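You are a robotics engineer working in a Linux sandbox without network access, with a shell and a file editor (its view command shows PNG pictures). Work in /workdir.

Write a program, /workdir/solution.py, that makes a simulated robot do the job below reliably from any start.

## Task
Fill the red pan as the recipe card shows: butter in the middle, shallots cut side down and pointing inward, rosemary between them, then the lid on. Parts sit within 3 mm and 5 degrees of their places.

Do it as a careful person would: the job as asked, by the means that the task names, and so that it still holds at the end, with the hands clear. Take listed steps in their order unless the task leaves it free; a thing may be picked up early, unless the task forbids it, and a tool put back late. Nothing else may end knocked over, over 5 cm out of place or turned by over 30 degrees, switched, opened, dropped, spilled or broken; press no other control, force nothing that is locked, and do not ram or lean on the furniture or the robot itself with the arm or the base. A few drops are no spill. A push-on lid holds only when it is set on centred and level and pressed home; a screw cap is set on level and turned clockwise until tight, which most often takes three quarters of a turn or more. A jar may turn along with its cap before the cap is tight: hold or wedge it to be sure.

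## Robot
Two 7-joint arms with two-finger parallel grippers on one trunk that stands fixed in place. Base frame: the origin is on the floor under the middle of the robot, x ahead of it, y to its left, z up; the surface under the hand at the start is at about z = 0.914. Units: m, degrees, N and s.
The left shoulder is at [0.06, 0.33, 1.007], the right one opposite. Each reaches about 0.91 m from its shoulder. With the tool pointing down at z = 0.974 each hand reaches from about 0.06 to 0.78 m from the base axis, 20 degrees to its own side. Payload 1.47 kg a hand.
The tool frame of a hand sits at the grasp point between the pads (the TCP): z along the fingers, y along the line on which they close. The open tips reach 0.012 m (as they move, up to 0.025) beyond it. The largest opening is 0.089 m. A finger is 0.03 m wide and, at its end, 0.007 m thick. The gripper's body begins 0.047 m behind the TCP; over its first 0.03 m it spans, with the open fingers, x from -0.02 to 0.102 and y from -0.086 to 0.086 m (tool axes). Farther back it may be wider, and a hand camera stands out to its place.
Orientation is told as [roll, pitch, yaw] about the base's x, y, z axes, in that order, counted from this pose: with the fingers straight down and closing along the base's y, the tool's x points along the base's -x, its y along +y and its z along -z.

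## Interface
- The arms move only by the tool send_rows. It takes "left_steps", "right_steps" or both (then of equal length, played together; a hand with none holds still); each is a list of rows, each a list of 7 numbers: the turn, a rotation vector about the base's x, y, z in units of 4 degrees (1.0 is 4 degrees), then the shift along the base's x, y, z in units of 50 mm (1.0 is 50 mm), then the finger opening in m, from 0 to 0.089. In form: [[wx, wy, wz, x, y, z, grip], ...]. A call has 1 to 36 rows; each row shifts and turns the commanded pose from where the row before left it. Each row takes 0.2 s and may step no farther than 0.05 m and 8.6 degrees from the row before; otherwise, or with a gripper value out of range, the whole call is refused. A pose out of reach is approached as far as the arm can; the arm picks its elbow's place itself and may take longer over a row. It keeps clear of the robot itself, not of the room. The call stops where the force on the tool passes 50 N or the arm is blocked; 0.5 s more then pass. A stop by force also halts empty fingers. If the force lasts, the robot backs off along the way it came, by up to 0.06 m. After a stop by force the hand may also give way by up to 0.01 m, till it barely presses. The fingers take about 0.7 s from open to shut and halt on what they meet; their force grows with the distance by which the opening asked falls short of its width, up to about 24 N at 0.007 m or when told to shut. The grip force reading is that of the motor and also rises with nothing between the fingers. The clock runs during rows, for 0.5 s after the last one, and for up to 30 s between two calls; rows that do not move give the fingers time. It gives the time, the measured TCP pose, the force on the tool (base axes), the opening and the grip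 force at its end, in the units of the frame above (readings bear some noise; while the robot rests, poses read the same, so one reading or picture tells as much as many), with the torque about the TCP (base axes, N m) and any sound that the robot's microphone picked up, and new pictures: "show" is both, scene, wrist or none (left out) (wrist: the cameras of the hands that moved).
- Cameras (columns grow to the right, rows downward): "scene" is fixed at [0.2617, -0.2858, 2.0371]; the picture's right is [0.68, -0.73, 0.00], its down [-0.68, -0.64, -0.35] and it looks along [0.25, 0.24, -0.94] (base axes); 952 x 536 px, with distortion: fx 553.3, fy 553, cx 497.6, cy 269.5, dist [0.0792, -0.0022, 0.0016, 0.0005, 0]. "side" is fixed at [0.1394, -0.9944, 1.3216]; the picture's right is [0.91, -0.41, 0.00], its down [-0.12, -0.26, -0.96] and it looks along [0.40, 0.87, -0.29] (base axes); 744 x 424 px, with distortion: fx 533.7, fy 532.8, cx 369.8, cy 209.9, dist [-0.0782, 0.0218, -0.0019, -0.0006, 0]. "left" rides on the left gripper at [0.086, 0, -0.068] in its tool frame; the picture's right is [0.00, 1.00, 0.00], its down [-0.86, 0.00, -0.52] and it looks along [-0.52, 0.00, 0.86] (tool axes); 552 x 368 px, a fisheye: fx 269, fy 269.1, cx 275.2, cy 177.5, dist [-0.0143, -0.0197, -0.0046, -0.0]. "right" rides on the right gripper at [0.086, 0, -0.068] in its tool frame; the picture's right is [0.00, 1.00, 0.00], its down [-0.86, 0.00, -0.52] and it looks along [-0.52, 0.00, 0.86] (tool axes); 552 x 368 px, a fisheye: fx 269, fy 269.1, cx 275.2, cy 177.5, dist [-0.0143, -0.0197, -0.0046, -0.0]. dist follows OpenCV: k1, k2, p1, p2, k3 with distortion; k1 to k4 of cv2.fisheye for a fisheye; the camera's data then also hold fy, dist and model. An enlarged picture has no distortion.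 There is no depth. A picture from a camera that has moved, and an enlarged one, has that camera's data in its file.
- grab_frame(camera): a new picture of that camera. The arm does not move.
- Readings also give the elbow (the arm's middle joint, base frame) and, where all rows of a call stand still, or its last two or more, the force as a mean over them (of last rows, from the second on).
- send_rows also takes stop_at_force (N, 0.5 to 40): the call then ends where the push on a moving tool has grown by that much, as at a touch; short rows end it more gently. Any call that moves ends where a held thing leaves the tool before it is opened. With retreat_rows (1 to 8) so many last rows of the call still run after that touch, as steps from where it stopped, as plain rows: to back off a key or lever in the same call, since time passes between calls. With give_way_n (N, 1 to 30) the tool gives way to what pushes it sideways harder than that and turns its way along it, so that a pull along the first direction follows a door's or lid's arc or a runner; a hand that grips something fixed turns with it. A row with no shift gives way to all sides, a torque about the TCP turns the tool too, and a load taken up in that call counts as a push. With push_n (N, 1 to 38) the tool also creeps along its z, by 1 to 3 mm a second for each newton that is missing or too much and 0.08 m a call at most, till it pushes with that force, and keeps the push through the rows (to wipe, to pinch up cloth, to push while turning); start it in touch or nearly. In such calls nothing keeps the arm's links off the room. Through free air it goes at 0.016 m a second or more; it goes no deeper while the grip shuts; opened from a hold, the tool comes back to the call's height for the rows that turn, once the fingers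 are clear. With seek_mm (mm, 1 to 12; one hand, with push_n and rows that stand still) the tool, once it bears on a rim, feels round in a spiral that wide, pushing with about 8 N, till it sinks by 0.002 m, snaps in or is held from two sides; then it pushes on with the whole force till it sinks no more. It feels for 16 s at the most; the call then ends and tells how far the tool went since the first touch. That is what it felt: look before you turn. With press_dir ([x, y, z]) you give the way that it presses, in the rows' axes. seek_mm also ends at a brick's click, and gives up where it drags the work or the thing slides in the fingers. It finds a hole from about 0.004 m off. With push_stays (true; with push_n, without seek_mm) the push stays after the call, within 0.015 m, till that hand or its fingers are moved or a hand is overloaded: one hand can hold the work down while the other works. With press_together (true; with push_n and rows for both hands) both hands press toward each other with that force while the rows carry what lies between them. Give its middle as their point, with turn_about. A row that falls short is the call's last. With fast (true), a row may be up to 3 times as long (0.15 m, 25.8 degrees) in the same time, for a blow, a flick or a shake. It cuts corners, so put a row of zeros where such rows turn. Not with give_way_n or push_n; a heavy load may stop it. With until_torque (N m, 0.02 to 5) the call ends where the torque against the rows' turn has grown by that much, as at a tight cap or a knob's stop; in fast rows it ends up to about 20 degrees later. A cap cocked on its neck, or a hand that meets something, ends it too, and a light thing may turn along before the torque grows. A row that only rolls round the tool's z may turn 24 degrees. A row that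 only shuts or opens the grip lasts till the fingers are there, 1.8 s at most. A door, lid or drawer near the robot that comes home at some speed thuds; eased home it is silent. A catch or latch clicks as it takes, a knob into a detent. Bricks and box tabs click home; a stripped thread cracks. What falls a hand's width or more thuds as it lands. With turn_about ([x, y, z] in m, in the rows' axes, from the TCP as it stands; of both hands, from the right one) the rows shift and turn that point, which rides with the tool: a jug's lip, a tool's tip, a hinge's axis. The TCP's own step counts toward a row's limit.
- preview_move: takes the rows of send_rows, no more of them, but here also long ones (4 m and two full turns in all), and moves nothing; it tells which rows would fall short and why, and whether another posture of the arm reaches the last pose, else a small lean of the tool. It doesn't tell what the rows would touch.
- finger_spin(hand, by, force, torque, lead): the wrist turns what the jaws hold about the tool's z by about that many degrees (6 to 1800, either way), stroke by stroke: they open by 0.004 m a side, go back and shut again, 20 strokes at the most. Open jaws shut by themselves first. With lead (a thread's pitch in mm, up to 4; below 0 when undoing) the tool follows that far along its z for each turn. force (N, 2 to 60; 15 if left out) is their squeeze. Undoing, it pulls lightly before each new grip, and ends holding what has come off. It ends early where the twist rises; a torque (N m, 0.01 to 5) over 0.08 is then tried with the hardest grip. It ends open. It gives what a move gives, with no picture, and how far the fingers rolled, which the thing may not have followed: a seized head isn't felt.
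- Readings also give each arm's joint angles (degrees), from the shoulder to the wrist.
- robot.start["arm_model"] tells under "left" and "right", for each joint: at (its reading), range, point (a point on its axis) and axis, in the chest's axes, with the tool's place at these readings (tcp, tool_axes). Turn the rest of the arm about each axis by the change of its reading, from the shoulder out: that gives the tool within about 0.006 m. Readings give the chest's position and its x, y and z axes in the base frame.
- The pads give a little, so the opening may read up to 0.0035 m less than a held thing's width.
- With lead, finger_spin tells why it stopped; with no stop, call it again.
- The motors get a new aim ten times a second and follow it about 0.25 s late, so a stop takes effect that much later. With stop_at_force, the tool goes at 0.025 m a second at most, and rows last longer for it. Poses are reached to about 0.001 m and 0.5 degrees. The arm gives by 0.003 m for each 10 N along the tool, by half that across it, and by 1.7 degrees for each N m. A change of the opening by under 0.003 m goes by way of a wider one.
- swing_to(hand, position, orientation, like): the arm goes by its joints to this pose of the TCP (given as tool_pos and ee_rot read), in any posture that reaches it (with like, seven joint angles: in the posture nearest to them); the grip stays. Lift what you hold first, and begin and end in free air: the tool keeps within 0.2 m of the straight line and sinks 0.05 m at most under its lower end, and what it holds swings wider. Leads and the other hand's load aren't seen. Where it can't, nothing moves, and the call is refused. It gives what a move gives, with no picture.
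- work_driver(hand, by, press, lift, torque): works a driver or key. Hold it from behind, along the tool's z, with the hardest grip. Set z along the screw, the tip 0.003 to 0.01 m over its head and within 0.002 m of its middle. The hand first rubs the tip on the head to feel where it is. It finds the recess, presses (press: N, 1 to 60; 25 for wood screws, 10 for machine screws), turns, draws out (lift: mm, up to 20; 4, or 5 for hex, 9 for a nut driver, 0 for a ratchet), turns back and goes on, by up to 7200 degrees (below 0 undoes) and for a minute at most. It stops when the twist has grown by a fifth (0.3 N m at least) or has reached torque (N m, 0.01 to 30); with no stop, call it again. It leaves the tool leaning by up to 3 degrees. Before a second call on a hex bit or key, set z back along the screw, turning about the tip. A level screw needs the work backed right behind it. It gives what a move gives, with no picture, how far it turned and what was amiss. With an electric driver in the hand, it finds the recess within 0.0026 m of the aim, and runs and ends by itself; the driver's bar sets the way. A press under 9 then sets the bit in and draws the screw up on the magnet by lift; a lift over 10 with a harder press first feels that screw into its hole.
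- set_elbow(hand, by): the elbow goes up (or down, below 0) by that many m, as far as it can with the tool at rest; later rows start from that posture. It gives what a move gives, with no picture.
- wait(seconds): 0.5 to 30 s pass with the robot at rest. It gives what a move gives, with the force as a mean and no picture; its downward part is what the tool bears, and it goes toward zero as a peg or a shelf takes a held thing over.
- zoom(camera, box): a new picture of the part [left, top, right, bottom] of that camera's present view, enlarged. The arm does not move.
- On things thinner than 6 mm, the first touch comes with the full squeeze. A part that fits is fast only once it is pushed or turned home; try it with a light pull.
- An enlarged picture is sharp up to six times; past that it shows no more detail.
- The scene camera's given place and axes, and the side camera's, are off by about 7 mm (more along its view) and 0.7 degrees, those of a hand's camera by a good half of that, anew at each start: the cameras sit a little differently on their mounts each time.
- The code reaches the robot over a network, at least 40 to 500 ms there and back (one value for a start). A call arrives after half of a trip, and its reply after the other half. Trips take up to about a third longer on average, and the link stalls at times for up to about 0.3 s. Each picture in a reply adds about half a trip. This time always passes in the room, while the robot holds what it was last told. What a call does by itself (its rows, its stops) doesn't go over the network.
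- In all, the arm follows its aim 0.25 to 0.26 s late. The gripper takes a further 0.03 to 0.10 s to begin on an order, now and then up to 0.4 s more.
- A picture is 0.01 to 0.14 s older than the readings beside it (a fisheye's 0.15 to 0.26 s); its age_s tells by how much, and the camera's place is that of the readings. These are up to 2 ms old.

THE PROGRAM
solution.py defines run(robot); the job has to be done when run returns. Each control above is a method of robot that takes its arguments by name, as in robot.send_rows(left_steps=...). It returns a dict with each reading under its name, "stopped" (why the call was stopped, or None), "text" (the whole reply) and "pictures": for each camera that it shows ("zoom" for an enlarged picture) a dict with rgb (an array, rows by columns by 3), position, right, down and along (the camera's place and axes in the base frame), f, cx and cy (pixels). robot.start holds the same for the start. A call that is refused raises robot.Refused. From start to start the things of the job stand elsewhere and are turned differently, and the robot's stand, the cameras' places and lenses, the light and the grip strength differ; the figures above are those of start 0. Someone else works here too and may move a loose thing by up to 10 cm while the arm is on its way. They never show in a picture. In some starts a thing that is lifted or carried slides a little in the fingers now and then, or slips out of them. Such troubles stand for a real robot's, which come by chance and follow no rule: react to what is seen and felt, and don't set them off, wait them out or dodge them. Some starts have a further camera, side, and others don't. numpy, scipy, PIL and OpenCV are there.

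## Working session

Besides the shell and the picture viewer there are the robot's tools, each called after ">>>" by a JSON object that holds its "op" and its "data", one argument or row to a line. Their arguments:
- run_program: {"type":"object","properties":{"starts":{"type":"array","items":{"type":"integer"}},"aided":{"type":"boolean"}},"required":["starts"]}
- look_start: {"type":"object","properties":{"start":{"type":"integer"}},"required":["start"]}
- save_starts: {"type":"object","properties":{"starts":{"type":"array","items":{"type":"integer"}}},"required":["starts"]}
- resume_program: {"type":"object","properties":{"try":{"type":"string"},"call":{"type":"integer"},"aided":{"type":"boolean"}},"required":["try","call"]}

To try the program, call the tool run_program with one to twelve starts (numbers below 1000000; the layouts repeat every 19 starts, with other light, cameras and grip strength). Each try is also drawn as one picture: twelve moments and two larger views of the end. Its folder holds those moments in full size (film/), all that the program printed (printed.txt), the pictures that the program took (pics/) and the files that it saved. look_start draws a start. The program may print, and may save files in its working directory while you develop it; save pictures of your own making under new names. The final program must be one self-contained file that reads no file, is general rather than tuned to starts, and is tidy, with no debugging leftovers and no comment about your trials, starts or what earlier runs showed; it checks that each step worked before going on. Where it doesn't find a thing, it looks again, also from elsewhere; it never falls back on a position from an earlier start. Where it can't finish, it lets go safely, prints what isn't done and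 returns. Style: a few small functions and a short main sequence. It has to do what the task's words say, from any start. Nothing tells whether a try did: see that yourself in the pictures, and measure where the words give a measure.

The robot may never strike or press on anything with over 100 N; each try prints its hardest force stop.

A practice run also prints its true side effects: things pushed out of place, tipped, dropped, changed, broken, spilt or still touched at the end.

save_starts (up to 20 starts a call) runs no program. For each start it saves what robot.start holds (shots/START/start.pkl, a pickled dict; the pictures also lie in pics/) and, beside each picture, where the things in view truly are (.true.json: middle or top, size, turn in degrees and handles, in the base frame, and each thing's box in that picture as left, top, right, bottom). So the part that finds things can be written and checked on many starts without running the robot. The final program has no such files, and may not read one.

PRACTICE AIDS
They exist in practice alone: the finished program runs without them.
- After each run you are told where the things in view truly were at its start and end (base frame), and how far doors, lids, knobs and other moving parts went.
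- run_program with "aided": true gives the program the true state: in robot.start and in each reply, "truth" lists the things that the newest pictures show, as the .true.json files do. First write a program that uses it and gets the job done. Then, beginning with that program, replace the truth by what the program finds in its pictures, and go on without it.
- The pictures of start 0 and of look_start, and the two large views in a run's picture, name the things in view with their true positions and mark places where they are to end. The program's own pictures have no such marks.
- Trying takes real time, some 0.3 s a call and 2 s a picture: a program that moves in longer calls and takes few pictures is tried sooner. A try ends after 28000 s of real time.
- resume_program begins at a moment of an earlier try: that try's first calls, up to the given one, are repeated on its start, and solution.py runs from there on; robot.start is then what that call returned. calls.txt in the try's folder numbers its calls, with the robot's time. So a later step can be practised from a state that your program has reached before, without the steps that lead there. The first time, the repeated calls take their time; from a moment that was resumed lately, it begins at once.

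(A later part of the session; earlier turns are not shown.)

View /workdir/shots/0/pics/000_scene.png

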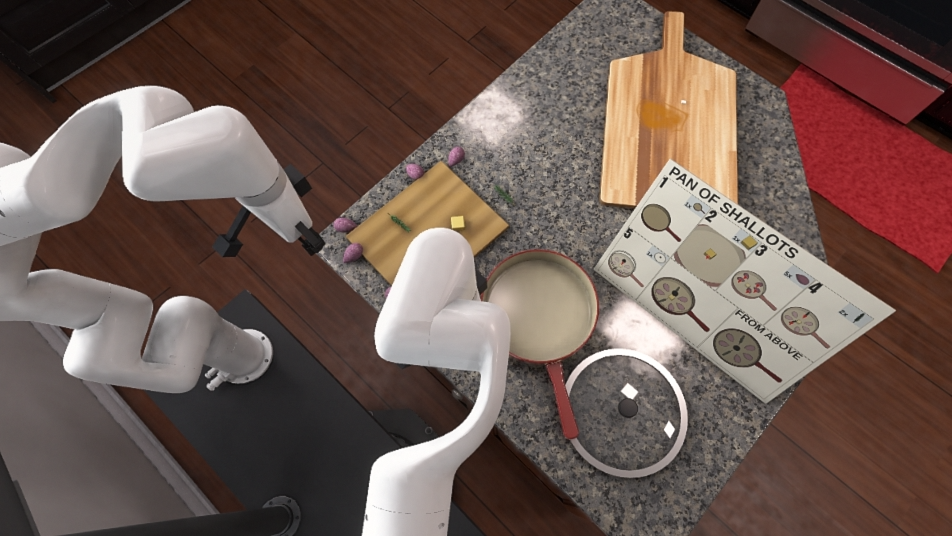

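```bash
cd /workdir; mkdir -p tmp; cat > tmp/mont.py <<'E'
import cv2,numpy as np
for k in range(0,19,4):
    ims=[]
    for s in range(k,k+4):
        im=cv2.imread(f'shots/{s}/pics/000_scene.png') if s<19 else np.zeros((536,952,3),np.uint8)
        im=cv2.resize(im,(952,536))
        cv2.putText(im,str(s),(10,30),0,1,(0,255,255),2)
        ims.append(im)
    cv2.imwrite(f'tmp/m{k}.png',np.vstack([np.hstack(ims[:2]),np.hstack(ims[2:])]))
E
python3 tmp/mont.py; python3 - <<'E'
import json,pickle
for s in range(19):
    st=pickle.load(open(f'/workdir/shots/{s}/start.pkl','rb'))
    th={}
    for c in st['pictures']:
        for t in json.load(open(f'/workdir/shots/{s}/pics/000_{c}.true.json'))['things']:
            th[(t['name'],tuple(t['centre']))]=t
    print('==',s,[(c,p['rgb'].shape[:2]) for c,p in st['pictures'].items()],st['left_tool_pos'],st['right_tool_pos'],st['chest position'],st['left_ee_rot'])
    for t in th.values(): print('  ',t['name'][:9],t['centre'],t['size'],t['yaw'],t['tilt'],t['foot_top_z'], {k:v for k,v in t.items() if k not in('name','centre','size','yaw','tilt','foot_top_z','box')} or '')
E
```

```text
== 0 [('scene', (536, 952)), ('right', (368, 552)), ('left', (368, 552)), ('side', (424, 744))] [0.3198, 0.2266, 1.1924] [0.3812, -0.0881, 1.2077] [0.0, -0.0, 1.0069] [0.0, 0.0, 0.0]
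   red ename [0.518, -0.184, 0.939] [0.385, 0.24, 0.05] -125.0 0 [0.914, 0.964] 
   butter pa [0.585, 0.133, 0.934] [0.028, 0.028, 0.017] 139.0 0 [0.926, 0.943] 
   shallot h [0.616, 0.308, 0.929] [0.054, 0.034, 0.019] 90.0 14 [0.914, 0.945] 
   shallot h [0.418, 0.319, 0.923] [0.054, 0.034, 0.019] -56.0 0 [0.914, 0.933] 
   shallot h [0.378, 0.255, 0.931] [0.054, 0.034, 0.019] 175.0 17 [0.914, 0.947] 
   shallot h [0.369, 0.113, 0.929] [0.054, 0.034, 0.019] -110.0 23 [0.911, 0.947] 
   shallot h [0.71, 0.264, 0.923] [0.054, 0.034, 0.019] -166.0 0 [0.914, 0.933] 
   rosemary  [0.499, 0.23, 0.934] [0.072, 0.016, 0.016] -88.0 0 [0.926, 0.942] 
   rosemary  [0.712, 0.11, 0.922] [0.072, 0.016, 0.016] 85.0 0 [0.914, 0.93] 
   glass pan [0.521, -0.381, 0.94] [0.242, 0.242, 0.052] -62.0 0 [0.914, 0.966] 
   bamboo bo [0.531, 0.173, 0.92] [0.23, 0.28, 0.012] -94.0 0 [0.914, 0.926] 
== 1 [('scene', (536, 952)), ('right', (368, 552)), ('left', (368, 552)), ('side', (424, 744))] [0.3676, 0.1351, 1.1837] [0.337, -0.1993, 1.1997] [0.0, -0.0001, 1.0069] [0.0, 0.0, 0.0]
   red ename [0.418, -0.334, 0.939] [0.385, 0.24, 0.05] -125.0 0 [0.914, 0.964] 
   butter pa [0.379, 0.057, 0.934] [0.028, 0.028, 0.017] 104.0 0 [0.926, 0.943] 
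   shallot h [0.466, 0.022, 0.935] [0.054, 0.034, 0.019] 53.0 0 [0.926, 0.945] 
   shallot h [0.481, 0.18, 0.93] [0.054, 0.034, 0.019] 42.0 22 [0.91, 0.951] 
   shallot h [0.627, 0.173, 0.93] [0.054, 0.034, 0.019] -48.0 22 [0.912, 0.948] 
   shallot h [0.322, 0.152, 0.923] [0.054, 0.034, 0.019] 83.0 0 [0.914, 0.933] 
   shallot h [0.385, 0.139, 0.935] [0.054, 0.034, 0.019] -137.0 0 [0.926, 0.945] 
   rosemary  [0.648, 0.028, 0.925] [0.072, 0.016, 0.016] 16.0 7 [0.913, 0.937] 
   rosemary  [0.32, 0.004, 0.922] [0.072, 0.016, 0.016] -100.0 0 [0.914, 0.93] 
   glass pan [0.391, -0.59, 0.94] [0.242, 0.242, 0.052] -91.0 0 [0.914, 0.966] 
   bamboo bo [0.475, 0.051, 0.92] [0.23, 0.28, 0.012] -92.0 0 [0.914, 0.926] 
== 2 [('scene', (536, 952)), ('right', (368, 552)), ('left', (368, 552)), ('side', (424, 744))] [0.3604, 0.153, 1.22] [0.3048, -0.098, 1.264] [0.0001, 0.0, 1.0069] [0.0, 0.0, 0.0]
   red ename [0.568, -0.235, 0.939] [0.385, 0.24, 0.05] -125.0 0 [0.914, 0.964] 
   butter pa [0.534, 0.047, 0.934] [0.028, 0.028, 0.017] 77.0 0 [0.926, 0.943] 
   shallot h [0.726, 0.197, 0.934] [0.054, 0.034, 0.019] 150.0 25 [0.912, 0.956] 
   shallot h [0.601, 0.264, 0.923] [0.054, 0.034, 0.019] 85.0 0 [0.914, 0.933] 
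   shallot h [0.682, 0.07, 0.935] [0.054, 0.034, 0.019] -132.0 0 [0.926, 0.945] 
   shallot h [0.418, 0.082, 0.929] [0.054, 0.034, 0.019] -132.0 20 [0.91, 0.948] 
   shallot h [0.603, 0.075, 0.935] [0.054, 0.034, 0.019] 56.0 0 [0.926, 0.945] 
   rosemary  [0.42, 0.207, 0.928] [0.072, 0.016, 0.016] 37.0 18 [0.91, 0.946] 
   rosemary  [0.493, 0.25, 0.922] [0.072, 0.016, 0.016] 29.0 90 [0.914, 0.93] 
   glass pan [0.582, -0.422, 0.94] [0.242, 0.242, 0.052] -82.0 0 [0.914, 0.966] 
   bamboo bo [0.58, 0.11, 0.92] [0.23, 0.28, 0.012] -90.0 0 [0.914, 0.926] 
== 3 [('scene', (536, 952)), ('right', (368, 552)), ('left', (368, 552)), ('side', (424, 744))] [0.3571, 0.161, 1.2361] [0.3662, -0.1389, 1.2141] [0.0001, 0.0001, 1.0072] [0.0, 0.0, 0.0]
   red ename [0.509, -0.297, 0.939] [0.385, 0.24, 0.05] -124.0 0 [0.914, 0.964] 
   butter pa [0.541, 0.039, 0.934] [0.028, 0.028, 0.017] 37.0 0 [0.926, 0.943] 
   shallot h [0.727, 0.15, 0.935] [0.054, 0.034, 0.019] -31.0 0 [0.926, 0.945] 
   shallot h [0.763, 0.048, 0.93] [0.054, 0.034, 0.019] -154.0 16 [0.913, 0.948] 
   shallot h [0.592, 0.184, 0.935] [0.054, 0.034, 0.019] 153.0 0 [0.926, 0.945] 
   shallot h [0.68, 0.222, 0.931] [0.054, 0.034, 0.019] -138.0 20 [0.912, 0.949] 
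   shallot h [0.631, 0.051, 0.935] [0.054, 0.034, 0.019] -122.0 0 [0.926, 0.945] 
   rosemary  [0.655, -0.001, 0.934] [0.072, 0.016, 0.016] 3.0 0 [0.926, 0.942] 
   rosemary  [0.386, 0.196, 0.922] [0.072, 0.016, 0.016] 8.0 0 [0.914, 0.93] 
   glass pan [0.526, -0.539, 0.94] [0.242, 0.242, 0.052] -82.0 0 [0.914, 0.966] 
   bamboo bo [0.602, 0.086, 0.92] [0.23, 0.28, 0.012] -86.0 0 [0.914, 0.926] 
== 4 [('scene', (536, 952)), ('right', (368, 552)), ('left', (368, 552)), ('side', (424, 744))] [0.3553, 0.1651, 1.2134] [0.3024, -0.1057, 1.2585] [-0.0, 0.0, 1.0068] [0.0, 0.0, 0.0]
   red ename [0.518, -0.284, 0.939] [0.385, 0.24, 0.05] -125.0 0 [0.914, 0.964] 
   butter pa [0.631, 0.145, 0.934] [0.028, 0.028, 0.017] -61.0 0 [0.926, 0.943] 
   shallot h [0.529, 0.212, 0.935] [0.054, 0.034, 0.019] -179.0 0 [0.926, 0.945] 
   shallot h [0.661, 0.201, 0.935] [0.054, 0.034, 0.019] -160.0 30 [0.912, 0.959] 
   shallot h [0.561, 0.092, 0.935] [0.054, 0.034, 0.019] 22.0 0 [0.926, 0.945] 
   shallot h [0.351, 0.155, 0.923] [0.054, 0.034, 0.019] -44.0 0 [0.914, 0.933] 
   shallot h [0.462, 0.143, 0.935] [0.054, 0.034, 0.019] -13.0 0 [0.926, 0.945] 
   rosemary  [0.714, 0.032, 0.922] [0.072, 0.016, 0.016] -149.0 0 [0.914, 0.93] 
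   rosemary  [0.414, 0.038, 0.934] [0.072, 0.016, 0.016] 87.0 0 [0.926, 0.942] 
   glass pan [0.48, -0.511, 0.94] [0.242, 0.242, 0.052] -88.0 0 [0.914, 0.966] 
   bamboo bo [0.522, 0.098, 0.92] [0.23, 0.28, 0.012] -88.0 0 [0.914, 0.926] 
== 5 [('scene', (536, 952)), ('right', (368, 552)), ('left', (368, 552)), ('side', (424, 744))] [0.3724, 0.1201, 1.2186] [0.3468, -0.1822, 1.2436] [-0.0, -0.0, 1.0071] [0.0, 0.0, 0.0]
   red ename [0.568, -0.285, 0.939] [0.385, 0.24, 0.05] -125.0 0 [0.914, 0.964] 
   butter pa [0.446, 0.04, 0.934] [0.028, 0.028, 0.017] -33.0 0 [0.926, 0.943] 
   shallot h [0.609, -0.016, 0.935] [0.054, 0.034, 0.019] -5.0 0 [0.926, 0.945] 
   shallot h [0.407, 0.117, 0.923] [0.054, 0.034, 0.019] 136.0 0 [0.914, 0.933] 
   shallot h [0.632, 0.1, 0.935] [0.054, 0.034, 0.019] 53.0 0 [0.926, 0.945] 
   shallot h [0.763, 0.093, 0.923] [0.054, 0.034, 0.019] -88.0 0 [0.914, 0.933] 
   shallot h [0.522, 0.09, 0.935] [0.054, 0.034, 0.019] -150.0 0 [0.926, 0.945] 
   rosemary  [0.494, 0.208, 0.922] [0.072, 0.016, 0.016] 122.0 0 [0.914, 0.93] 
   rosemary  [0.57, 0.205, 0.922] [0.072, 0.016, 0.016] -160.0 0 [0.914, 0.93] 
   glass pan [0.553, -0.51, 0.94] [0.242, 0.242, 0.052] -93.0 0 [0.914, 0.966] 
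   bamboo bo [0.58, 0.06, 0.92] [0.23, 0.28, 0.012] -90.0 0 [0.914, 0.926] 
== 6 [('scene', (536, 952)), ('right', (368, 552)), ('left', (368, 552)), ('side', (424, 744))] [0.2806, 0.2733, 1.252] [0.3197, -0.0205, 1.2105] [0.0001, -0.0, 1.007] [0.0, 0.0, 0.0]
   red ename [0.467, -0.139, 0.939] [0.385, 0.24, 0.05] -121.0 0 [0.914, 0.964] 
   butter pa [0.357, 0.162, 0.934] [0.028, 0.028, 0.017] 67.0 0 [0.926, 0.943] 
   shallot h [0.447, 0.13, 0.935] [0.054, 0.034, 0.019] -16.0 0 [0.926, 0.945] 
   shallot h [0.638, 0.16, 0.93] [0.054, 0.034, 0.019] -126.0 18 [0.912, 0.948] 
   shallot h [0.39, 0.364, 0.923] [0.054, 0.034, 0.019] -26.0 0 [0.914, 0.933] 
   shallot h [0.683, 0.233, 0.923] [0.054, 0.034, 0.019] 23.0 0 [0.914, 0.933] 
   shallot h [0.48, 0.364, 0.923] [0.054, 0.034, 0.019] 173.0 0 [0.914, 0.933] 
   rosemary  [0.317, 0.222, 0.928] [0.072, 0.016, 0.016] -167.0 16 [0.911, 0.946] 
   rosemary  [0.543, 0.164, 0.934] [0.072, 0.016, 0.016] 166.0 0 [0.926, 0.942] 
   glass pan [0.499, -0.391, 0.94] [0.242, 0.242, 0.052] -94.0 0 [0.914, 0.966] 
   bamboo bo [0.48, 0.21, 0.92] [0.23, 0.28, 0.012] -90.0 0 [0.914, 0.926] 
== 7 [('scene', (536, 952)), ('right', (368, 552)), ('left', (368, 552)), ('side', (424, 744))] [0.3517, 0.1721, 1.2199] [0.3621, -0.1487, 1.2375] [0.0002, -0.0, 1.007] [0.0, 0.0, 0.0]
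   red ename [0.745, -0.234, 0.939] [0.385, 0.24, 0.05] -79.0 0 [0.914, 0.964] 
   butter pa [0.527, 0.156, 0.934] [0.028, 0.028, 0.017] -112.0 0 [0.926, 0.943] 
   shallot h [0.46, 0.195, 0.935] [0.054, 0.034, 0.019] 139.0 0 [0.926, 0.945] 
   shallot h [0.583, 0.123, 0.935] [0.054, 0.034, 0.019] 41.0 0 [0.926, 0.945] 
   shallot h [0.516, 0.275, 0.923] [0.054, 0.034, 0.019] -68.0 0 [0.914, 0.933] 
   shallot h [0.304, 0.058, 0.923] [0.054, 0.034, 0.019] -116.0 0 [0.914, 0.933] 
   shallot h [0.664, 0.151, 0.923] [0.054, 0.034, 0.019] 33.0 0 [0.914, 0.933] 
   rosemary  [0.422, 0.159, 0.932] [0.072, 0.016, 0.016] 159.0 25 [0.909, 0.955] 
   rosemary  [0.415, -0.068, 0.922] [0.072, 0.016, 0.016] 135.0 135 [0.911, 0.933] 
   glass pan [0.892, -0.405, 0.94] [0.242, 0.242, 0.052] -32.0 0 [0.914, 0.966] 
   bamboo bo [0.502, 0.067, 0.92] [0.23, 0.28, 0.012] -43.0 0 [0.914, 0.926] 
== 8 [('scene', (536, 952)), ('right', (368, 552)), ('left', (368, 552)), ('side', (424, 744))] [0.3423, 0.1904, 1.185] [0.3116, -0.0746, 1.2623] [-0.0001, 0.0001, 1.007] [0.0, 0.0, 0.0]
   red ename [0.418, -0.234, 0.939] [0.385, 0.24, 0.05] -125.0 0 [0.914, 0.964] 
   butter pa [0.27, 0.184, 0.928] [0.028, 0.028, 0.017] -166.0 90 [0.914, 0.942] 
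   shallot h [0.516, 0.264, 0.923] [0.054, 0.034, 0.019] 2.0 0 [0.914, 0.933] 
   shallot h [0.275, 0.107, 0.929] [0.054, 0.034, 0.019] -91.0 24 [0.914, 0.945] 
   shallot h [0.449, 0.135, 0.935] [0.054, 0.034, 0.019] -112.0 0 [0.926, 0.945] 
   shallot h [0.606, 0.135, 0.923] [0.054, 0.034, 0.019] 94.0 0 [0.914, 0.933] 
   shallot h [0.628, 0.058, 0.923] [0.054, 0.034, 0.019] 39.0 0 [0.914, 0.933] 
   rosemary  [0.396, 0.252, 0.926] [0.072, 0.016, 0.016] 59.0 9 [0.912, 0.94] 
   rosemary  [0.333, 0.127, 0.934] [0.072, 0.016, 0.016] -82.0 0 [0.926, 0.942] 
   glass pan [0.422, -0.431, 0.94] [0.242, 0.242, 0.052] -95.0 0 [0.914, 0.966] 
   bamboo bo [0.43, 0.11, 0.92] [0.23, 0.28, 0.012] -90.0 0 [0.914, 0.926] 
== 9 [('scene', (536, 952)), ('right', (368, 552)), ('left', (368, 552)), ('side', (424, 744))] [0.3469, 0.1814, 1.2171] [0.3764, -0.1079, 1.2118] [0.0, -0.0001, 1.0071] [0.0, 0.0, 0.0]
   red ename [0.518, -0.234, 0.939] [0.385, 0.24, 0.05] -125.0 0 [0.914, 0.964] 
   butter pa [0.428, 0.242, 0.928] [0.028, 0.028, 0.017] -78.0 27 [0.914, 0.942] 
   shallot h [0.639, 0.144, 0.935] [0.054, 0.034, 0.019] 93.0 0 [0.926, 0.945] 
   shallot h [0.518, 0.262, 0.923] [0.054, 0.034, 0.019] -18.0 0 [0.914, 0.933] 
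   shallot h [0.399, 0.123, 0.935] [0.054, 0.034, 0.019] -15.0 0 [0.926, 0.945] 
   shallot h [0.58, 0.051, 0.935] [0.054, 0.034, 0.019] 100.0 0 [0.926, 0.945] 
   shallot h [0.497, 0.174, 0.935] [0.054, 0.034, 0.019] -30.0 0 [0.926, 0.945] 
   rosemary  [0.619, 0.243, 0.929] [0.072, 0.016, 0.016] -98.0 19 [0.91, 0.948] 
   rosemary  [0.654, 0.047, 0.934] [0.072, 0.016, 0.016] 143.0 0 [0.926, 0.942] 
   glass pan [0.477, -0.458, 0.94] [0.242, 0.242, 0.052] -89.0 0 [0.914, 0.966] 
   bamboo bo [0.53, 0.11, 0.92] [0.23, 0.28, 0.012] -90.0 0 [0.914, 0.926] 
== 10 [('scene', (536, 952)), ('right', (368, 552)), ('left', (368, 552)), ('side', (424, 744))] [0.2715, 0.2821, 1.2562] [0.3873, -0.0583, 1.198] [-0.0, -0.0, 1.007] [0.0, 0.0, 0.0]
   red ename [0.468, -0.184, 0.939] [0.385, 0.24, 0.05] -125.0 0 [0.914, 0.964] 
   butter pa [0.296, 0.114, 0.922] [0.028, 0.028, 0.017] 95.0 0 [0.914, 0.931] 
   shallot h [0.608, 0.322, 0.931] [0.054, 0.034, 0.019] -51.0 20 [0.912, 0.951] 
   shallot h [0.537, 0.162, 0.935] [0.054, 0.034, 0.019] -32.0 0 [0.926, 0.945] 
   shallot h [0.364, 0.327, 0.935] [0.054, 0.034, 0.019] 42.0 0 [0.926, 0.945] 
   shallot h [0.641, 0.209, 0.929] [0.054, 0.034, 0.019] -89.0 22 [0.913, 0.945] 
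   shallot h [0.469, 0.327, 0.932] [0.054, 0.034, 0.019] -48.0 24 [0.911, 0.953] 
   rosemary  [0.368, 0.166, 0.934] [0.072, 0.016, 0.016] -12.0 0 [0.926, 0.942] 
   rosemary  [0.419, 0.218, 0.934] [0.072, 0.016, 0.016] 3.0 0 [0.926, 0.942] 
   glass pan [0.442, -0.381, 0.94] [0.242, 0.242, 0.052] -85.0 0 [0.914, 0.966] 
   bamboo bo [0.483, 0.202, 0.92] [0.23, 0.28, 0.012] -94.0 0 [0.914, 0.926] 
== 11 [('scene', (536, 952)), ('right', (368, 552)), ('left', (368, 552)), ('side', (424, 744))] [0.3491, 0.1776, 1.251] [0.3152, -0.0574, 1.2255] [-0.0, 0.0002, 1.0071] [0.0, 0.0, 0.0]
   red ename [0.468, -0.184, 0.939] [0.385, 0.24, 0.05] -125.0 0 [0.914, 0.964] 
   butter pa [0.414, 0.297, 0.929] [0.028, 0.028, 0.017] 176.0 36 [0.914, 0.944] 
   shallot h [0.353, 0.103, 0.935] [0.054, 0.034, 0.019] 21.0 0 [0.926, 0.945] 
   shallot h [0.505, 0.144, 0.935] [0.054, 0.034, 0.019] -133.0 0 [0.926, 0.945] 
   shallot h [0.619, 0.236, 0.93] [0.054, 0.034, 0.019] 60.0 26 [0.909, 0.951] 
   shallot h [0.569, 0.317, 0.923] [0.054, 0.034, 0.019] -34.0 0 [0.914, 0.933] 
   shallot h [0.635, 0.123, 0.923] [0.054, 0.034, 0.019] -126.0 0 [0.914, 0.933] 
   rosemary  [0.3, 0.193, 0.922] [0.072, 0.016, 0.016] -105.0 135 [0.911, 0.933] 
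   rosemary  [0.427, 0.227, 0.934] [0.072, 0.016, 0.016] -7.0 0 [0.926, 0.942] 
   glass pan [0.469, -0.441, 0.94] [0.242, 0.242, 0.052] -89.0 0 [0.914, 0.966] 
   bamboo bo [0.465, 0.17, 0.92] [0.23, 0.28, 0.012] -90.0 0 [0.914, 0.926] 
== 12 [('scene', (536, 952)), ('right', (368, 552)), ('left', (368, 552)), ('side', (424, 744))] [0.3286, 0.2132, 1.1869] [0.3145, -0.0617, 1.2412] [-0.0001, -0.0, 1.0069] [0.0, 0.0, 0.0]
   red ename [0.568, -0.185, 0.939] [0.385, 0.24, 0.05] -125.0 0 [0.914, 0.964] 
   butter pa [0.473, 0.136, 0.934] [0.028, 0.028, 0.017] 109.0 0 [0.926, 0.943] 
   shallot h [0.66, 0.191, 0.935] [0.054, 0.034, 0.019] -89.0 0 [0.926, 0.945] 
   shallot h [0.746, 0.174, 0.923] [0.054, 0.034, 0.019] -96.0 0 [0.914, 0.933] 
   shallot h [0.718, 0.292, 0.931] [0.054, 0.034, 0.019] -84.0 16 [0.914, 0.948] 
   shallot h [0.627, 0.094, 0.935] [0.054, 0.034, 0.019] 86.0 0 [0.926, 0.945] 
   shallot h [0.417, 0.188, 0.923] [0.054, 0.034, 0.019] -101.0 0 [0.914, 0.933] 
   rosemary  [0.624, 0.305, 0.922] [0.072, 0.016, 0.016] -8.0 0 [0.914, 0.93] 
   rosemary  [0.509, 0.291, 0.922] [0.072, 0.016, 0.016] -17.0 45 [0.911, 0.933] 
   glass pan [0.553, -0.418, 0.94] [0.242, 0.242, 0.052] -88.0 0 [0.914, 0.966] 
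   bamboo bo [0.58, 0.16, 0.92] [0.23, 0.28, 0.012] -90.0 0 [0.914, 0.926] 
== 13 [('scene', (536, 952)), ('right', (368, 552)), ('left', (368, 552)), ('side', (424, 744))] [0.3308, 0.2101, 1.1719] [0.3756, -0.1112, 1.1707] [0.0001, 0.0, 1.0069] [0.1, 0.1, 0.0]
   red ename [0.52, -0.242, 0.939] [0.385, 0.24, 0.05] -123.0 0 [0.914, 0.964] 
   butter pa [0.591, 0.135, 0.934] [0.028, 0.028, 0.017] -138.0 0 [0.926, 0.943] 
   shallot h [0.402, 0.238, 0.932] [0.054, 0.034, 0.019] 97.0 19 [0.913, 0.95] 
   shallot h [0.479, 0.177, 0.935] [0.054, 0.034, 0.019] 22.0 0 [0.926, 0.945] 
   shallot h [0.693, 0.086, 0.923] [0.054, 0.034, 0.019] -88.0 0 [0.914, 0.933] 
   shallot h [0.645, 0.194, 0.935] [0.054, 0.034, 0.019] 1.0 0 [0.926, 0.945] 
   shallot h [0.559, 0.263, 0.923] [0.054, 0.034, 0.019] -153.0 0 [0.914, 0.933] 
   rosemary  [0.56, 0.051, 0.934] [0.072, 0.016, 0.016] -84.0 0 [0.926, 0.942] 
   rosemary  [0.357, 0.136, 0.922] [0.072, 0.016, 0.016] -56.0 180 [0.914, 0.93] 
   glass pan [0.525, -0.474, 0.94] [0.242, 0.242, 0.052] -86.0 0 [0.914, 0.966] 
   bamboo bo [0.53, 0.11, 0.92] [0.23, 0.28, 0.012] -90.0 0 [0.914, 0.926] 
== 14 [('scene', (536, 952)), ('right', (368, 552)), ('left', (368, 552)), ('side', (424, 744))] [0.3619, 0.1498, 1.1775] [0.3788, -0.0991, 1.1677] [-0.0001, 0.0, 1.0069] [0.0, 0.0, 0.0]
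   red ename [0.464, -0.242, 0.939] [0.385, 0.24, 0.05] -123.0 0 [0.914, 0.964] 
   butter pa [0.325, 0.22, 0.932] [0.028, 0.028, 0.017] 52.0 32 [0.914, 0.949] 
   shallot h [0.628, 0.279, 0.923] [0.054, 0.034, 0.019] 89.0 0 [0.914, 0.933] 
   shallot h [0.545, 0.287, 0.928] [0.054, 0.034, 0.019] 122.0 18 [0.909, 0.946] 
   shallot h [0.564, 0.203, 0.935] [0.054, 0.034, 0.019] 13.0 0 [0.926, 0.945] 
   shallot h [0.439, 0.111, 0.935] [0.054, 0.034, 0.019] 32.0 0 [0.926, 0.945] 
   shallot h [0.317, 0.083, 0.93] [0.054, 0.034, 0.019] -149.0 16 [0.912, 0.947] 
   rosemary  [0.404, 0.283, 0.922] [0.072, 0.016, 0.016] -32.0 90 [0.914, 0.93] 
   rosemary  [0.587, 0.13, 0.934] [0.072, 0.016, 0.016] 171.0 0 [0.926, 0.942] 
   glass pan [0.505, -0.49, 0.94] [0.242, 0.242, 0.052] -93.0 0 [0.914, 0.966] 
   bamboo bo [0.476, 0.143, 0.92] [0.23, 0.28, 0.012] -87.0 0 [0.914, 0.926] 
== 15 [('scene', (536, 952)), ('right', (368, 552)), ('left', (368, 552)), ('side', (424, 744))] [0.3267, 0.2158, 1.1974] [0.3765, -0.108, 1.1902] [-0.0001, -0.0001, 1.007] [0.0, 0.0, 0.0]
   red ename [0.568, -0.184, 0.939] [0.385, 0.24, 0.05] -125.0 0 [0.914, 0.964] 
   butter pa [0.411, 0.16, 0.922] [0.028, 0.028, 0.017] 115.0 0 [0.914, 0.931] 
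   shallot h [0.668, 0.245, 0.935] [0.054, 0.034, 0.019] 35.0 0 [0.926, 0.945] 
   shallot h [0.759, 0.276, 0.923] [0.054, 0.034, 0.019] -42.0 0 [0.914, 0.933] 
   shallot h [0.528, 0.305, 0.923] [0.054, 0.034, 0.019] 163.0 0 [0.914, 0.933] 
   shallot h [0.431, 0.097, 0.931] [0.054, 0.034, 0.019] 101.0 35 [0.91, 0.952] 
   shallot h [0.532, 0.095, 0.935] [0.054, 0.034, 0.019] -159.0 0 [0.926, 0.945] 
   rosemary  [0.737, 0.129, 0.929] [0.072, 0.016, 0.016] -165.0 19 [0.909, 0.948] 
   rosemary  [0.626, 0.126, 0.934] [0.072, 0.016, 0.016] -150.0 0 [0.926, 0.942] 
   glass pan [0.603, -0.387, 0.94] [0.242, 0.242, 0.052] -92.0 0 [0.914, 0.966] 
   bamboo bo [0.58, 0.16, 0.92] [0.23, 0.28, 0.012] -90.0 0 [0.914, 0.926] 
== 16 [('scene', (536, 952)), ('right', (368, 552)), ('left', (368, 552)), ('side', (424, 744))] [0.3439, 0.1875, 1.1905] [0.3784, -0.101, 1.2352] [-0.0001, -0.0001, 1.0071] [0.1, 0.1, 0.0]
   red ename [0.426, -0.192, 0.939] [0.385, 0.24, 0.05] -120.0 0 [0.914, 0.964] 
   butter pa [0.417, 0.083, 0.934] [0.028, 0.028, 0.017] -51.0 0 [0.926, 0.943] 
   shallot h [0.566, 0.296, 0.923] [0.054, 0.034, 0.019] -161.0 0 [0.914, 0.933] 
   shallot h [0.489, 0.309, 0.923] [0.054, 0.034, 0.019] -107.0 0 [0.914, 0.933] 
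   shallot h [0.424, 0.169, 0.935] [0.054, 0.034, 0.019] -81.0 0 [0.926, 0.945] 
   shallot h [0.398, 0.243, 0.935] [0.054, 0.034, 0.019] 130.0 0 [0.926, 0.945] 
   shallot h [0.592, 0.156, 0.93] [0.054, 0.034, 0.019] -176.0 15 [0.914, 0.946] 
   rosemary  [0.24, 0.092, 0.922] [0.072, 0.016, 0.016] -92.0 0 [0.914, 0.93] 
   rosemary  [0.324, 0.072, 0.934] [0.072, 0.016, 0.016] 7.0 0 [0.926, 0.942] 
   glass pan [0.45, -0.442, 0.94] [0.242, 0.242, 0.052] -97.0 0 [0.914, 0.966] 
   bamboo bo [0.43, 0.16, 0.92] [0.23, 0.28, 0.012] -90.0 0 [0.914, 0.926] 
== 17 [('scene', (536, 952)), ('right', (368, 552)), ('left', (368, 552)), ('side', (424, 744))] [0.3371, 0.1993, 1.1924] [0.3809, -0.0905, 1.1909] [0.0, -0.0001, 1.0071] [0.1, -0.1, 0.0]
   red ename [0.618, -0.234, 0.939] [0.385, 0.24, 0.05] -125.0 0 [0.914, 0.964] 
   butter pa [0.732, 0.166, 0.934] [0.028, 0.028, 0.017] 43.0 0 [0.926, 0.943] 
   shallot h [0.804, 0.123, 0.923] [0.054, 0.034, 0.019] -61.0 0 [0.914, 0.933] 
   shallot h [0.524, 0.061, 0.935] [0.054, 0.034, 0.019] 70.0 0 [0.926, 0.945] 
   shallot h [0.664, 0.163, 0.935] [0.054, 0.034, 0.019] -98.0 0 [0.926, 0.945] 
   shallot h [0.68, 0.26, 0.923] [0.054, 0.034, 0.019] -85.0 0 [0.914, 0.933] 
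   shallot h [0.569, 0.254, 0.923] [0.054, 0.034, 0.019] 50.0 0 [0.914, 0.933] 
   rosemary  [0.597, 0.088, 0.934] [0.072, 0.016, 0.016] -79.0 0 [0.926, 0.942] 
   rosemary  [0.509, 0.195, 0.934] [0.072, 0.016, 0.016] 80.0 0 [0.926, 0.942] 
   glass pan [0.618, -0.47, 0.94] [0.242, 0.242, 0.052] -75.0 0 [0.914, 0.966] 
   bamboo bo [0.63, 0.11, 0.92] [0.23, 0.28, 0.012] -90.0 0 [0.914, 0.926] 
== 18 [('scene', (536, 952)), ('right', (368, 552)), ('left', (368, 552)), ('side', (424, 744))] [0.3253, 0.2178, 1.2539] [0.372, -0.1226, 1.2313] [-0.0001, 0.0001, 1.0068] [0.0, 0.0, 0.0]
   red ename [0.458, -0.2, 0.939] [0.385, 0.24, 0.05] -126.0 0 [0.914, 0.964] 
   butter pa [0.514, 0.226, 0.934] [0.028, 0.028, 0.017] -114.0 0 [0.926, 0.943] 
   shallot h [0.578, 0.144, 0.935] [0.054, 0.034, 0.019] -86.0 0 [0.926, 0.945] 
   shallot h [0.387, 0.297, 0.93] [0.054, 0.034, 0.019] -119.0 15 [0.913, 0.947] 
   shallot h [0.476, 0.128, 0.935] [0.054, 0.034, 0.019] 0.0 0 [0.926, 0.945] 
   shallot h [0.647, 0.191, 0.923] [0.054, 0.034, 0.019] 154.0 0 [0.914, 0.933] 
   shallot h [0.313, 0.161, 0.923] [0.054, 0.034, 0.019] -158.0 0 [0.914, 0.933] 
   rosemary  [0.448, 0.178, 0.934] [0.072, 0.016, 0.016] -7.0 0 [0.926, 0.942] 
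   rosemary  [0.546, 0.311, 0.922] [0.072, 0.016, 0.016] 47.0 0 [0.914, 0.93] 
   glass pan [0.491, -0.394, 0.94] [0.242, 0.242, 0.052] -84.0 0 [0.914, 0.966] 
   bamboo bo [0.48, 0.16, 0.92] [0.23, 0.28, 0.012] -90.0 0 [0.914, 0.926] 
```

View /workdir/tmp/m0.png

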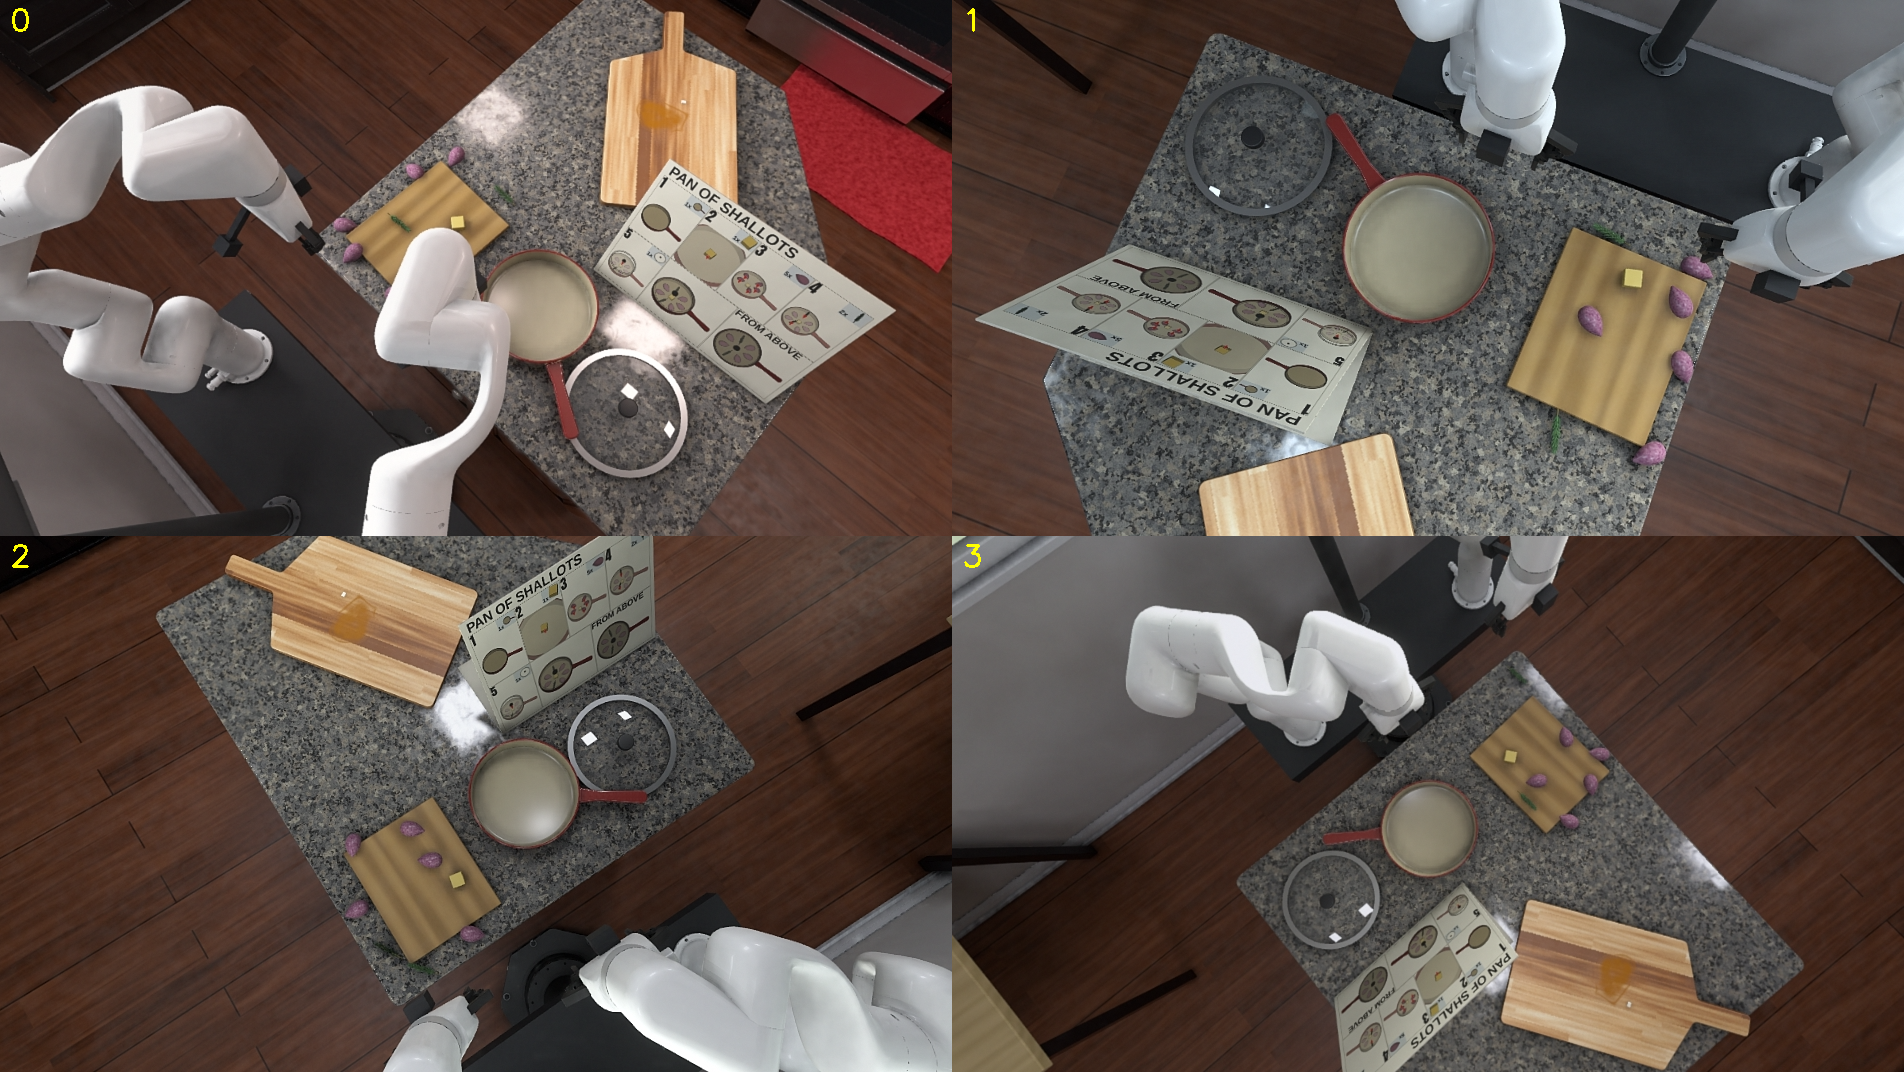

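```bash
cd /workdir; cat > solution.py <<'E'
import numpy as np, cv2, pickle
def save(name,p):
    cv2.imwrite(name+'.png',p['rgb'][:,:,::-1])
    pickle.dump(p,open(name+'.pkl','wb'))
def run(robot):
    for i,(cam,box) in enumerate([('side',[450,120,744,380]),('side',[550,255,630,335]),('side',[570,185,700,255]),('side',[530,150,600,230]),('side',[570,170,640,250]),('side',[460,200,570,300]),
        ('scene',[580,150,900,410]),('scene',[700,315,790,395]),('scene',[640,260,720,340]),('scene',[320,130,530,290]),('scene',[470,240,700,490])]):
        r=robot.zoom(camera=cam,box=box)
        p=r['pictures']['zoom']
        print({k:(v.shape if k=='rgb' else v) for k,v in p.items()})
        print(r['text'][:300], r.get('time_s'))
        save(f'z{i}',p)
    print(r.keys())
    print(r.get('truth'))
    print([m for m in dir(robot)])
E
```

```text
(no output)
```

>>> {"op": "run_program", "data": {
  "starts": [0],
  "aided": true
}}

```text
start 0: the program ran to its end; ended at 3 s after 11 calls; force stops 0; side effects: none; picture: runs/002_start0/film.png
truly, at the start (base frame, m): red enamel pan middle [0.518, -0.184, 0.939], turned -125.0 degrees; butter pat middle [0.585, 0.133, 0.934], turned 139.0 degrees; shallot half middle [0.616, 0.308, 0.929], turned 90.0 degrees; shallot half middle [0.418, 0.319, 0.923], turned -56.0 degrees; shallot half middle [0.378, 0.255, 0.931], turned 175.0 degrees; shallot half middle [0.369, 0.113, 0.929], turned -110.0 degrees; shallot half middle [0.71, 0.264, 0.923], turned -166.0 degrees; rosemary sprig middle [0.499, 0.23, 0.934], turned -88.0 degrees; rosemary sprig middle [0.712, 0.11, 0.922], turned 85.0 degrees; glass pan lid middle [0.521, -0.381, 0.94], turned -62.0 degrees; bamboo board middle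 [0.531, 0.173, 0.92], turned -94.0 degrees
truly, at the end (base frame, m): red enamel pan middle [0.518, -0.184, 0.939], turned -125.0 degrees; butter pat middle [0.585, 0.133, 0.934], turned 139.0 degrees; shallot half middle [0.616, 0.308, 0.929], turned 90.0 degrees; shallot half middle [0.418, 0.319, 0.923], turned -56.0 degrees; shallot half middle [0.378, 0.255, 0.931], turned 175.0 degrees; shallot half middle [0.369, 0.113, 0.929], turned -110.0 degrees; shallot half middle [0.71, 0.264, 0.923], turned -166.0 degrees; rosemary sprig middle [0.499, 0.23, 0.934], turned -88.0 degrees; rosemary sprig middle [0.712, 0.11, 0.922], turned 85.0 degrees; glass pan lid middle [0.521, -0.381, 0.94], turned -62.0 degrees; bamboo board middle [0.531, 0.173, 0.92], turned -94.0 degrees
as an f, cx and cy of its own None
{'position': array([ 0.2617, -0.2858,  2.0371]), 'right': array([ 0.6847, -0.7288,  0.    ]), 'down': array([-0.6839, -0.6425, -0.3457]), 'along': array([ 0.2519,  0.2367, -0.9384]), 'f': 1202.2, 'cx': 288.4, 'cy': 64.1, 'age_s': 0.106, 'rgb': (537, 952, 3)}
2.17 times; it has an f, cx and cy of its own None
dict_keys(['stopped', 'text', '2.17 times; it has an f, cx and cy of its own', 'truth', 'pictures'])
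[{'name': 'red enamel pan', 'centre': [0.518, -0.184, 0.939], 'size': [0.385, 0.24, 0.05], 'yaw': -125.0, 'tilt': 0, 'foot_top_z': [0.914, 0.964]}, {'name': 'butter pat', 'centre': [0.585, 0.133, 0.934], 'size': [0.028, 0.028, 0.017], 'yaw': 139.0, 'tilt': 0, 'foot_top_z': [0.926, 0.943]}, {'name': 'shallot half', 'centre': [0.616, 0.308, 0.929], 'size': [0.054, 0.034, 0.019], 'yaw': 90.0, 'tilt': 14, 'foot_top_z': [0.914, 0.945]}, {'name': 'shallot half', 'centre': [0.418, 0.319, 0.923], 'size': [0.054, 0.034, 0.019], 'yaw': -56.0, 'tilt': 0, 'foot_top_z': [0.914, 0.933]}, {'name': 'shallot half', 'centre': [0.378, 0.255, 0.931], 'size': [0.054, 0.034, 0.019], 'yaw': 175.0, 'tilt': 17, 'foot_top_z': [0.914, 0.947]}, {'name': 'shallot half', 'centre': [0.369, 0.113, 0.929], 'size': [0.054, 0.034, 0.019], 'yaw': -110.0, 'tilt': 23, 'foot_top_z': [0.911, 0.947]}, {'name': 'shallot half', 'centre': [0.71, 0.264, 0.923], 'size': [0.054, 0.034, 0.019], 'yaw': -166.0, 'tilt': 0, 'foot_top_z': [0.914, 0.933]}, {'name': 'rosemary sprig', 'centre': [0.499, 0.23, 0.934], 'size': [0.072, 0.016, 0.016], 'yaw': -88.0, 'tilt': 0, 'foot_top_z': [0.926, 0.942]}, {'name': 'rosemary sprig', 'centre': [0.712, 0.11, 0.922], 'size': [0.072, 0.016, 0.016], 'yaw': 85.0, 'tilt': 0, 'foot_top_z': [0.914, 0.93]}, {'name': 'glass pan lid', 'centre': [0.521, -0.381, 0.94], 'size': [0.242, 0.242, 0.052], 'yaw': -62.0, 'tilt': 0, 'foot_top_z': [0.914, 0.966]}, {'name': 'bamboo board', 'centre': [0.531, 0.173, 0.92], 'size': [0.23, 0.28, 0.012], 'yaw': -94.0, 'tilt': 0, 'foot_top_z': [0.914, 0.926]}]
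['Refused', '__class__', '__delattr__', '__dict__', '__dir__', '__doc__', '__eq__', '__firstlineno__', '__format__', '__ge__', '__getattr__', '__getattribute__', '__getstate__', '__gt__', '__hash__', '__init__', '__init_subclass__', '__le__', '__lt__', '__module__', '__ne__', '__new__', '__reduce__', '__reduce_ex__', '__repr__', '__setattr__', '__sizeof__', '__static_attributes__', '__str__', '__subclasshook__', '__weakref__', '_answer', '_n', 'start']
```

>>> {"op": "look_start", "data": {
  "start": 7
}}

```text
time_s: 0.0
left_tool_pos: [0.3517, 0.1721, 1.2199]
left_ee_rot: [0.0, 0.0, 0.0]
left_ft_force: [0.5, 1.2, 0.1]
left_wrist_torque: [0.01, 0.02, 0.01]
left_width: 0.0889
left_grip_force: 0.1
left_joint angles: [54.7, -21.9, -17.9, 94.7, -6.9, 106.2, -143.8]
left_elbow: [0.0367, 0.394, 1.2973]
right_tool_pos: [0.3621, -0.1487, 1.2375]
right_ee_rot: [0.0, 0.0, 0.1]
right_ft_force: [0.3, -0.1, -0.7]
right_wrist_torque: [0.0, 0.0, 0.03]
right_width: 0.089
right_grip_force: 0.1
right_joint angles: [66.9, -17.3, -26.2, 86.5, -8.0, 108.9, -140.8]
right_elbow: [0.0651, -0.3781, 1.3015]
chest position: [0.0002, -0.0, 1.007]
chest axes: [[1.0, 0.0004, 0.0], [-0.0004, 1.0, 0.0], [0.0, 0.0, 1.0]]
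pictures: runs/003_start7/pics/000_scene.png, runs/003_start7/pics/000_right.png, runs/003_start7/pics/000_left.png, runs/003_start7/pics/000_side.png
```

```bash
cd /workdir; ls -R runs/002_start0 | head -70; cat runs/002_start0/calls.txt; cut -c1-400 runs/002_start0/printed.txt | head -8
```

```text
runs/002_start0:
calls.txt
film
film.png
pics
printed.txt
solution.py
z0.pkl
z0.png
z1.pkl
z1.png
z10.pkl
z10.png
z2.pkl
z2.png
z3.pkl
z3.png
z4.pkl
z4.png
z5.pkl
z5.png
z6.pkl
z6.png
z7.pkl
z7.png
z8.pkl
z8.png
z9.pkl
z9.png

runs/002_start0/film:
00_0s.png
01_0s.png
02_0s.png
03_0s.png
04_0s.png
05_0s.png
06_3s.png
07_3s.png
08_3s.png
09_3s.png
10_3s.png
11_3s.png

runs/002_start0/pics:
000_left.json
000_left.png
000_right.json
000_right.png
000_scene.json
000_scene.png
000_side.json
000_side.png
001_zoom.json
001_zoom.png
002_zoom.json
002_zoom.png
003_zoom.json
003_zoom.png
004_zoom.json
004_zoom.png
005_zoom.json
005_zoom.png
006_zoom.json
006_zoom.png
007_zoom.json
007_zoom.png
008_zoom.json
008_zoom.png
009_zoom.json
1 0.2 s zoom
2 0.5 s zoom
3 0.7 s zoom
4 1.0 s zoom
5 1.2 s zoom
6 1.5 s zoom
7 1.8 s zoom
8 2.0 s zoom
9 2.3 s zoom
10 2.6 s zoom
11 2.9 s zoom
{'position': array([ 0.1394, -0.9944,  1.3216]), 'right': array([ 0.9107, -0.4131,  0.    ]), 'down': array([-0.1181, -0.2604, -0.9583]), 'along': array([ 0.3959,  0.8727, -0.2859]), 'f': 831.0, 'cx': 121.9, 'cy': 144.7, 'age_s': 0.096, 'rgb': (423, 744, 3)}
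1.56 times; it has an f, cx and cy of its own None
{'position': array([ 0.1394, -0.9944,  1.3216]), 'right': array([ 0.9107, -0.4131,  0.    ]), 'down': array([-0.1181, -0.2604, -0.9583]), 'along': array([ 0.3959,  0.8727, -0.2859]), 'f': 2727.9, 'cx': -774.6, 'cy': -234.2, 'age_s': 0.118, 'rgb': (423, 744, 3)}
5.11 times; it has an f, cx and cy of its own None
{'position': array([ 0.1394, -0.9944,  1.3216]), 'right': array([ 0.9107, -0.4131,  0.    ]), 'down': array([-0.1181, -0.2604, -0.9583]), 'along': array([ 0.3959,  0.8727, -0.2859]), 'f': 2877.3, 'cx': -1091.7, 'cy': 152.9, 'age_s': 0.124, 'rgb': (423, 744, 3)}
5.39 times; it has an f, cx and cy of its own None
{'position': array([ 0.1394, -0.9944,  1.3216]), 'right': array([ 0.9107, -0.4131,  0.    ]), 'down': array([-0.1181, -0.2604, -0.9583]), 'along': array([ 0.3959,  0.8727, -0.2859]), 'f': 2777.0, 'cx': -656.4, 'cy': 315.7, 'age_s': 0.117, 'rgb': (423, 744, 3)}
5.20 times; it has an f, cx and cy of its own None
```

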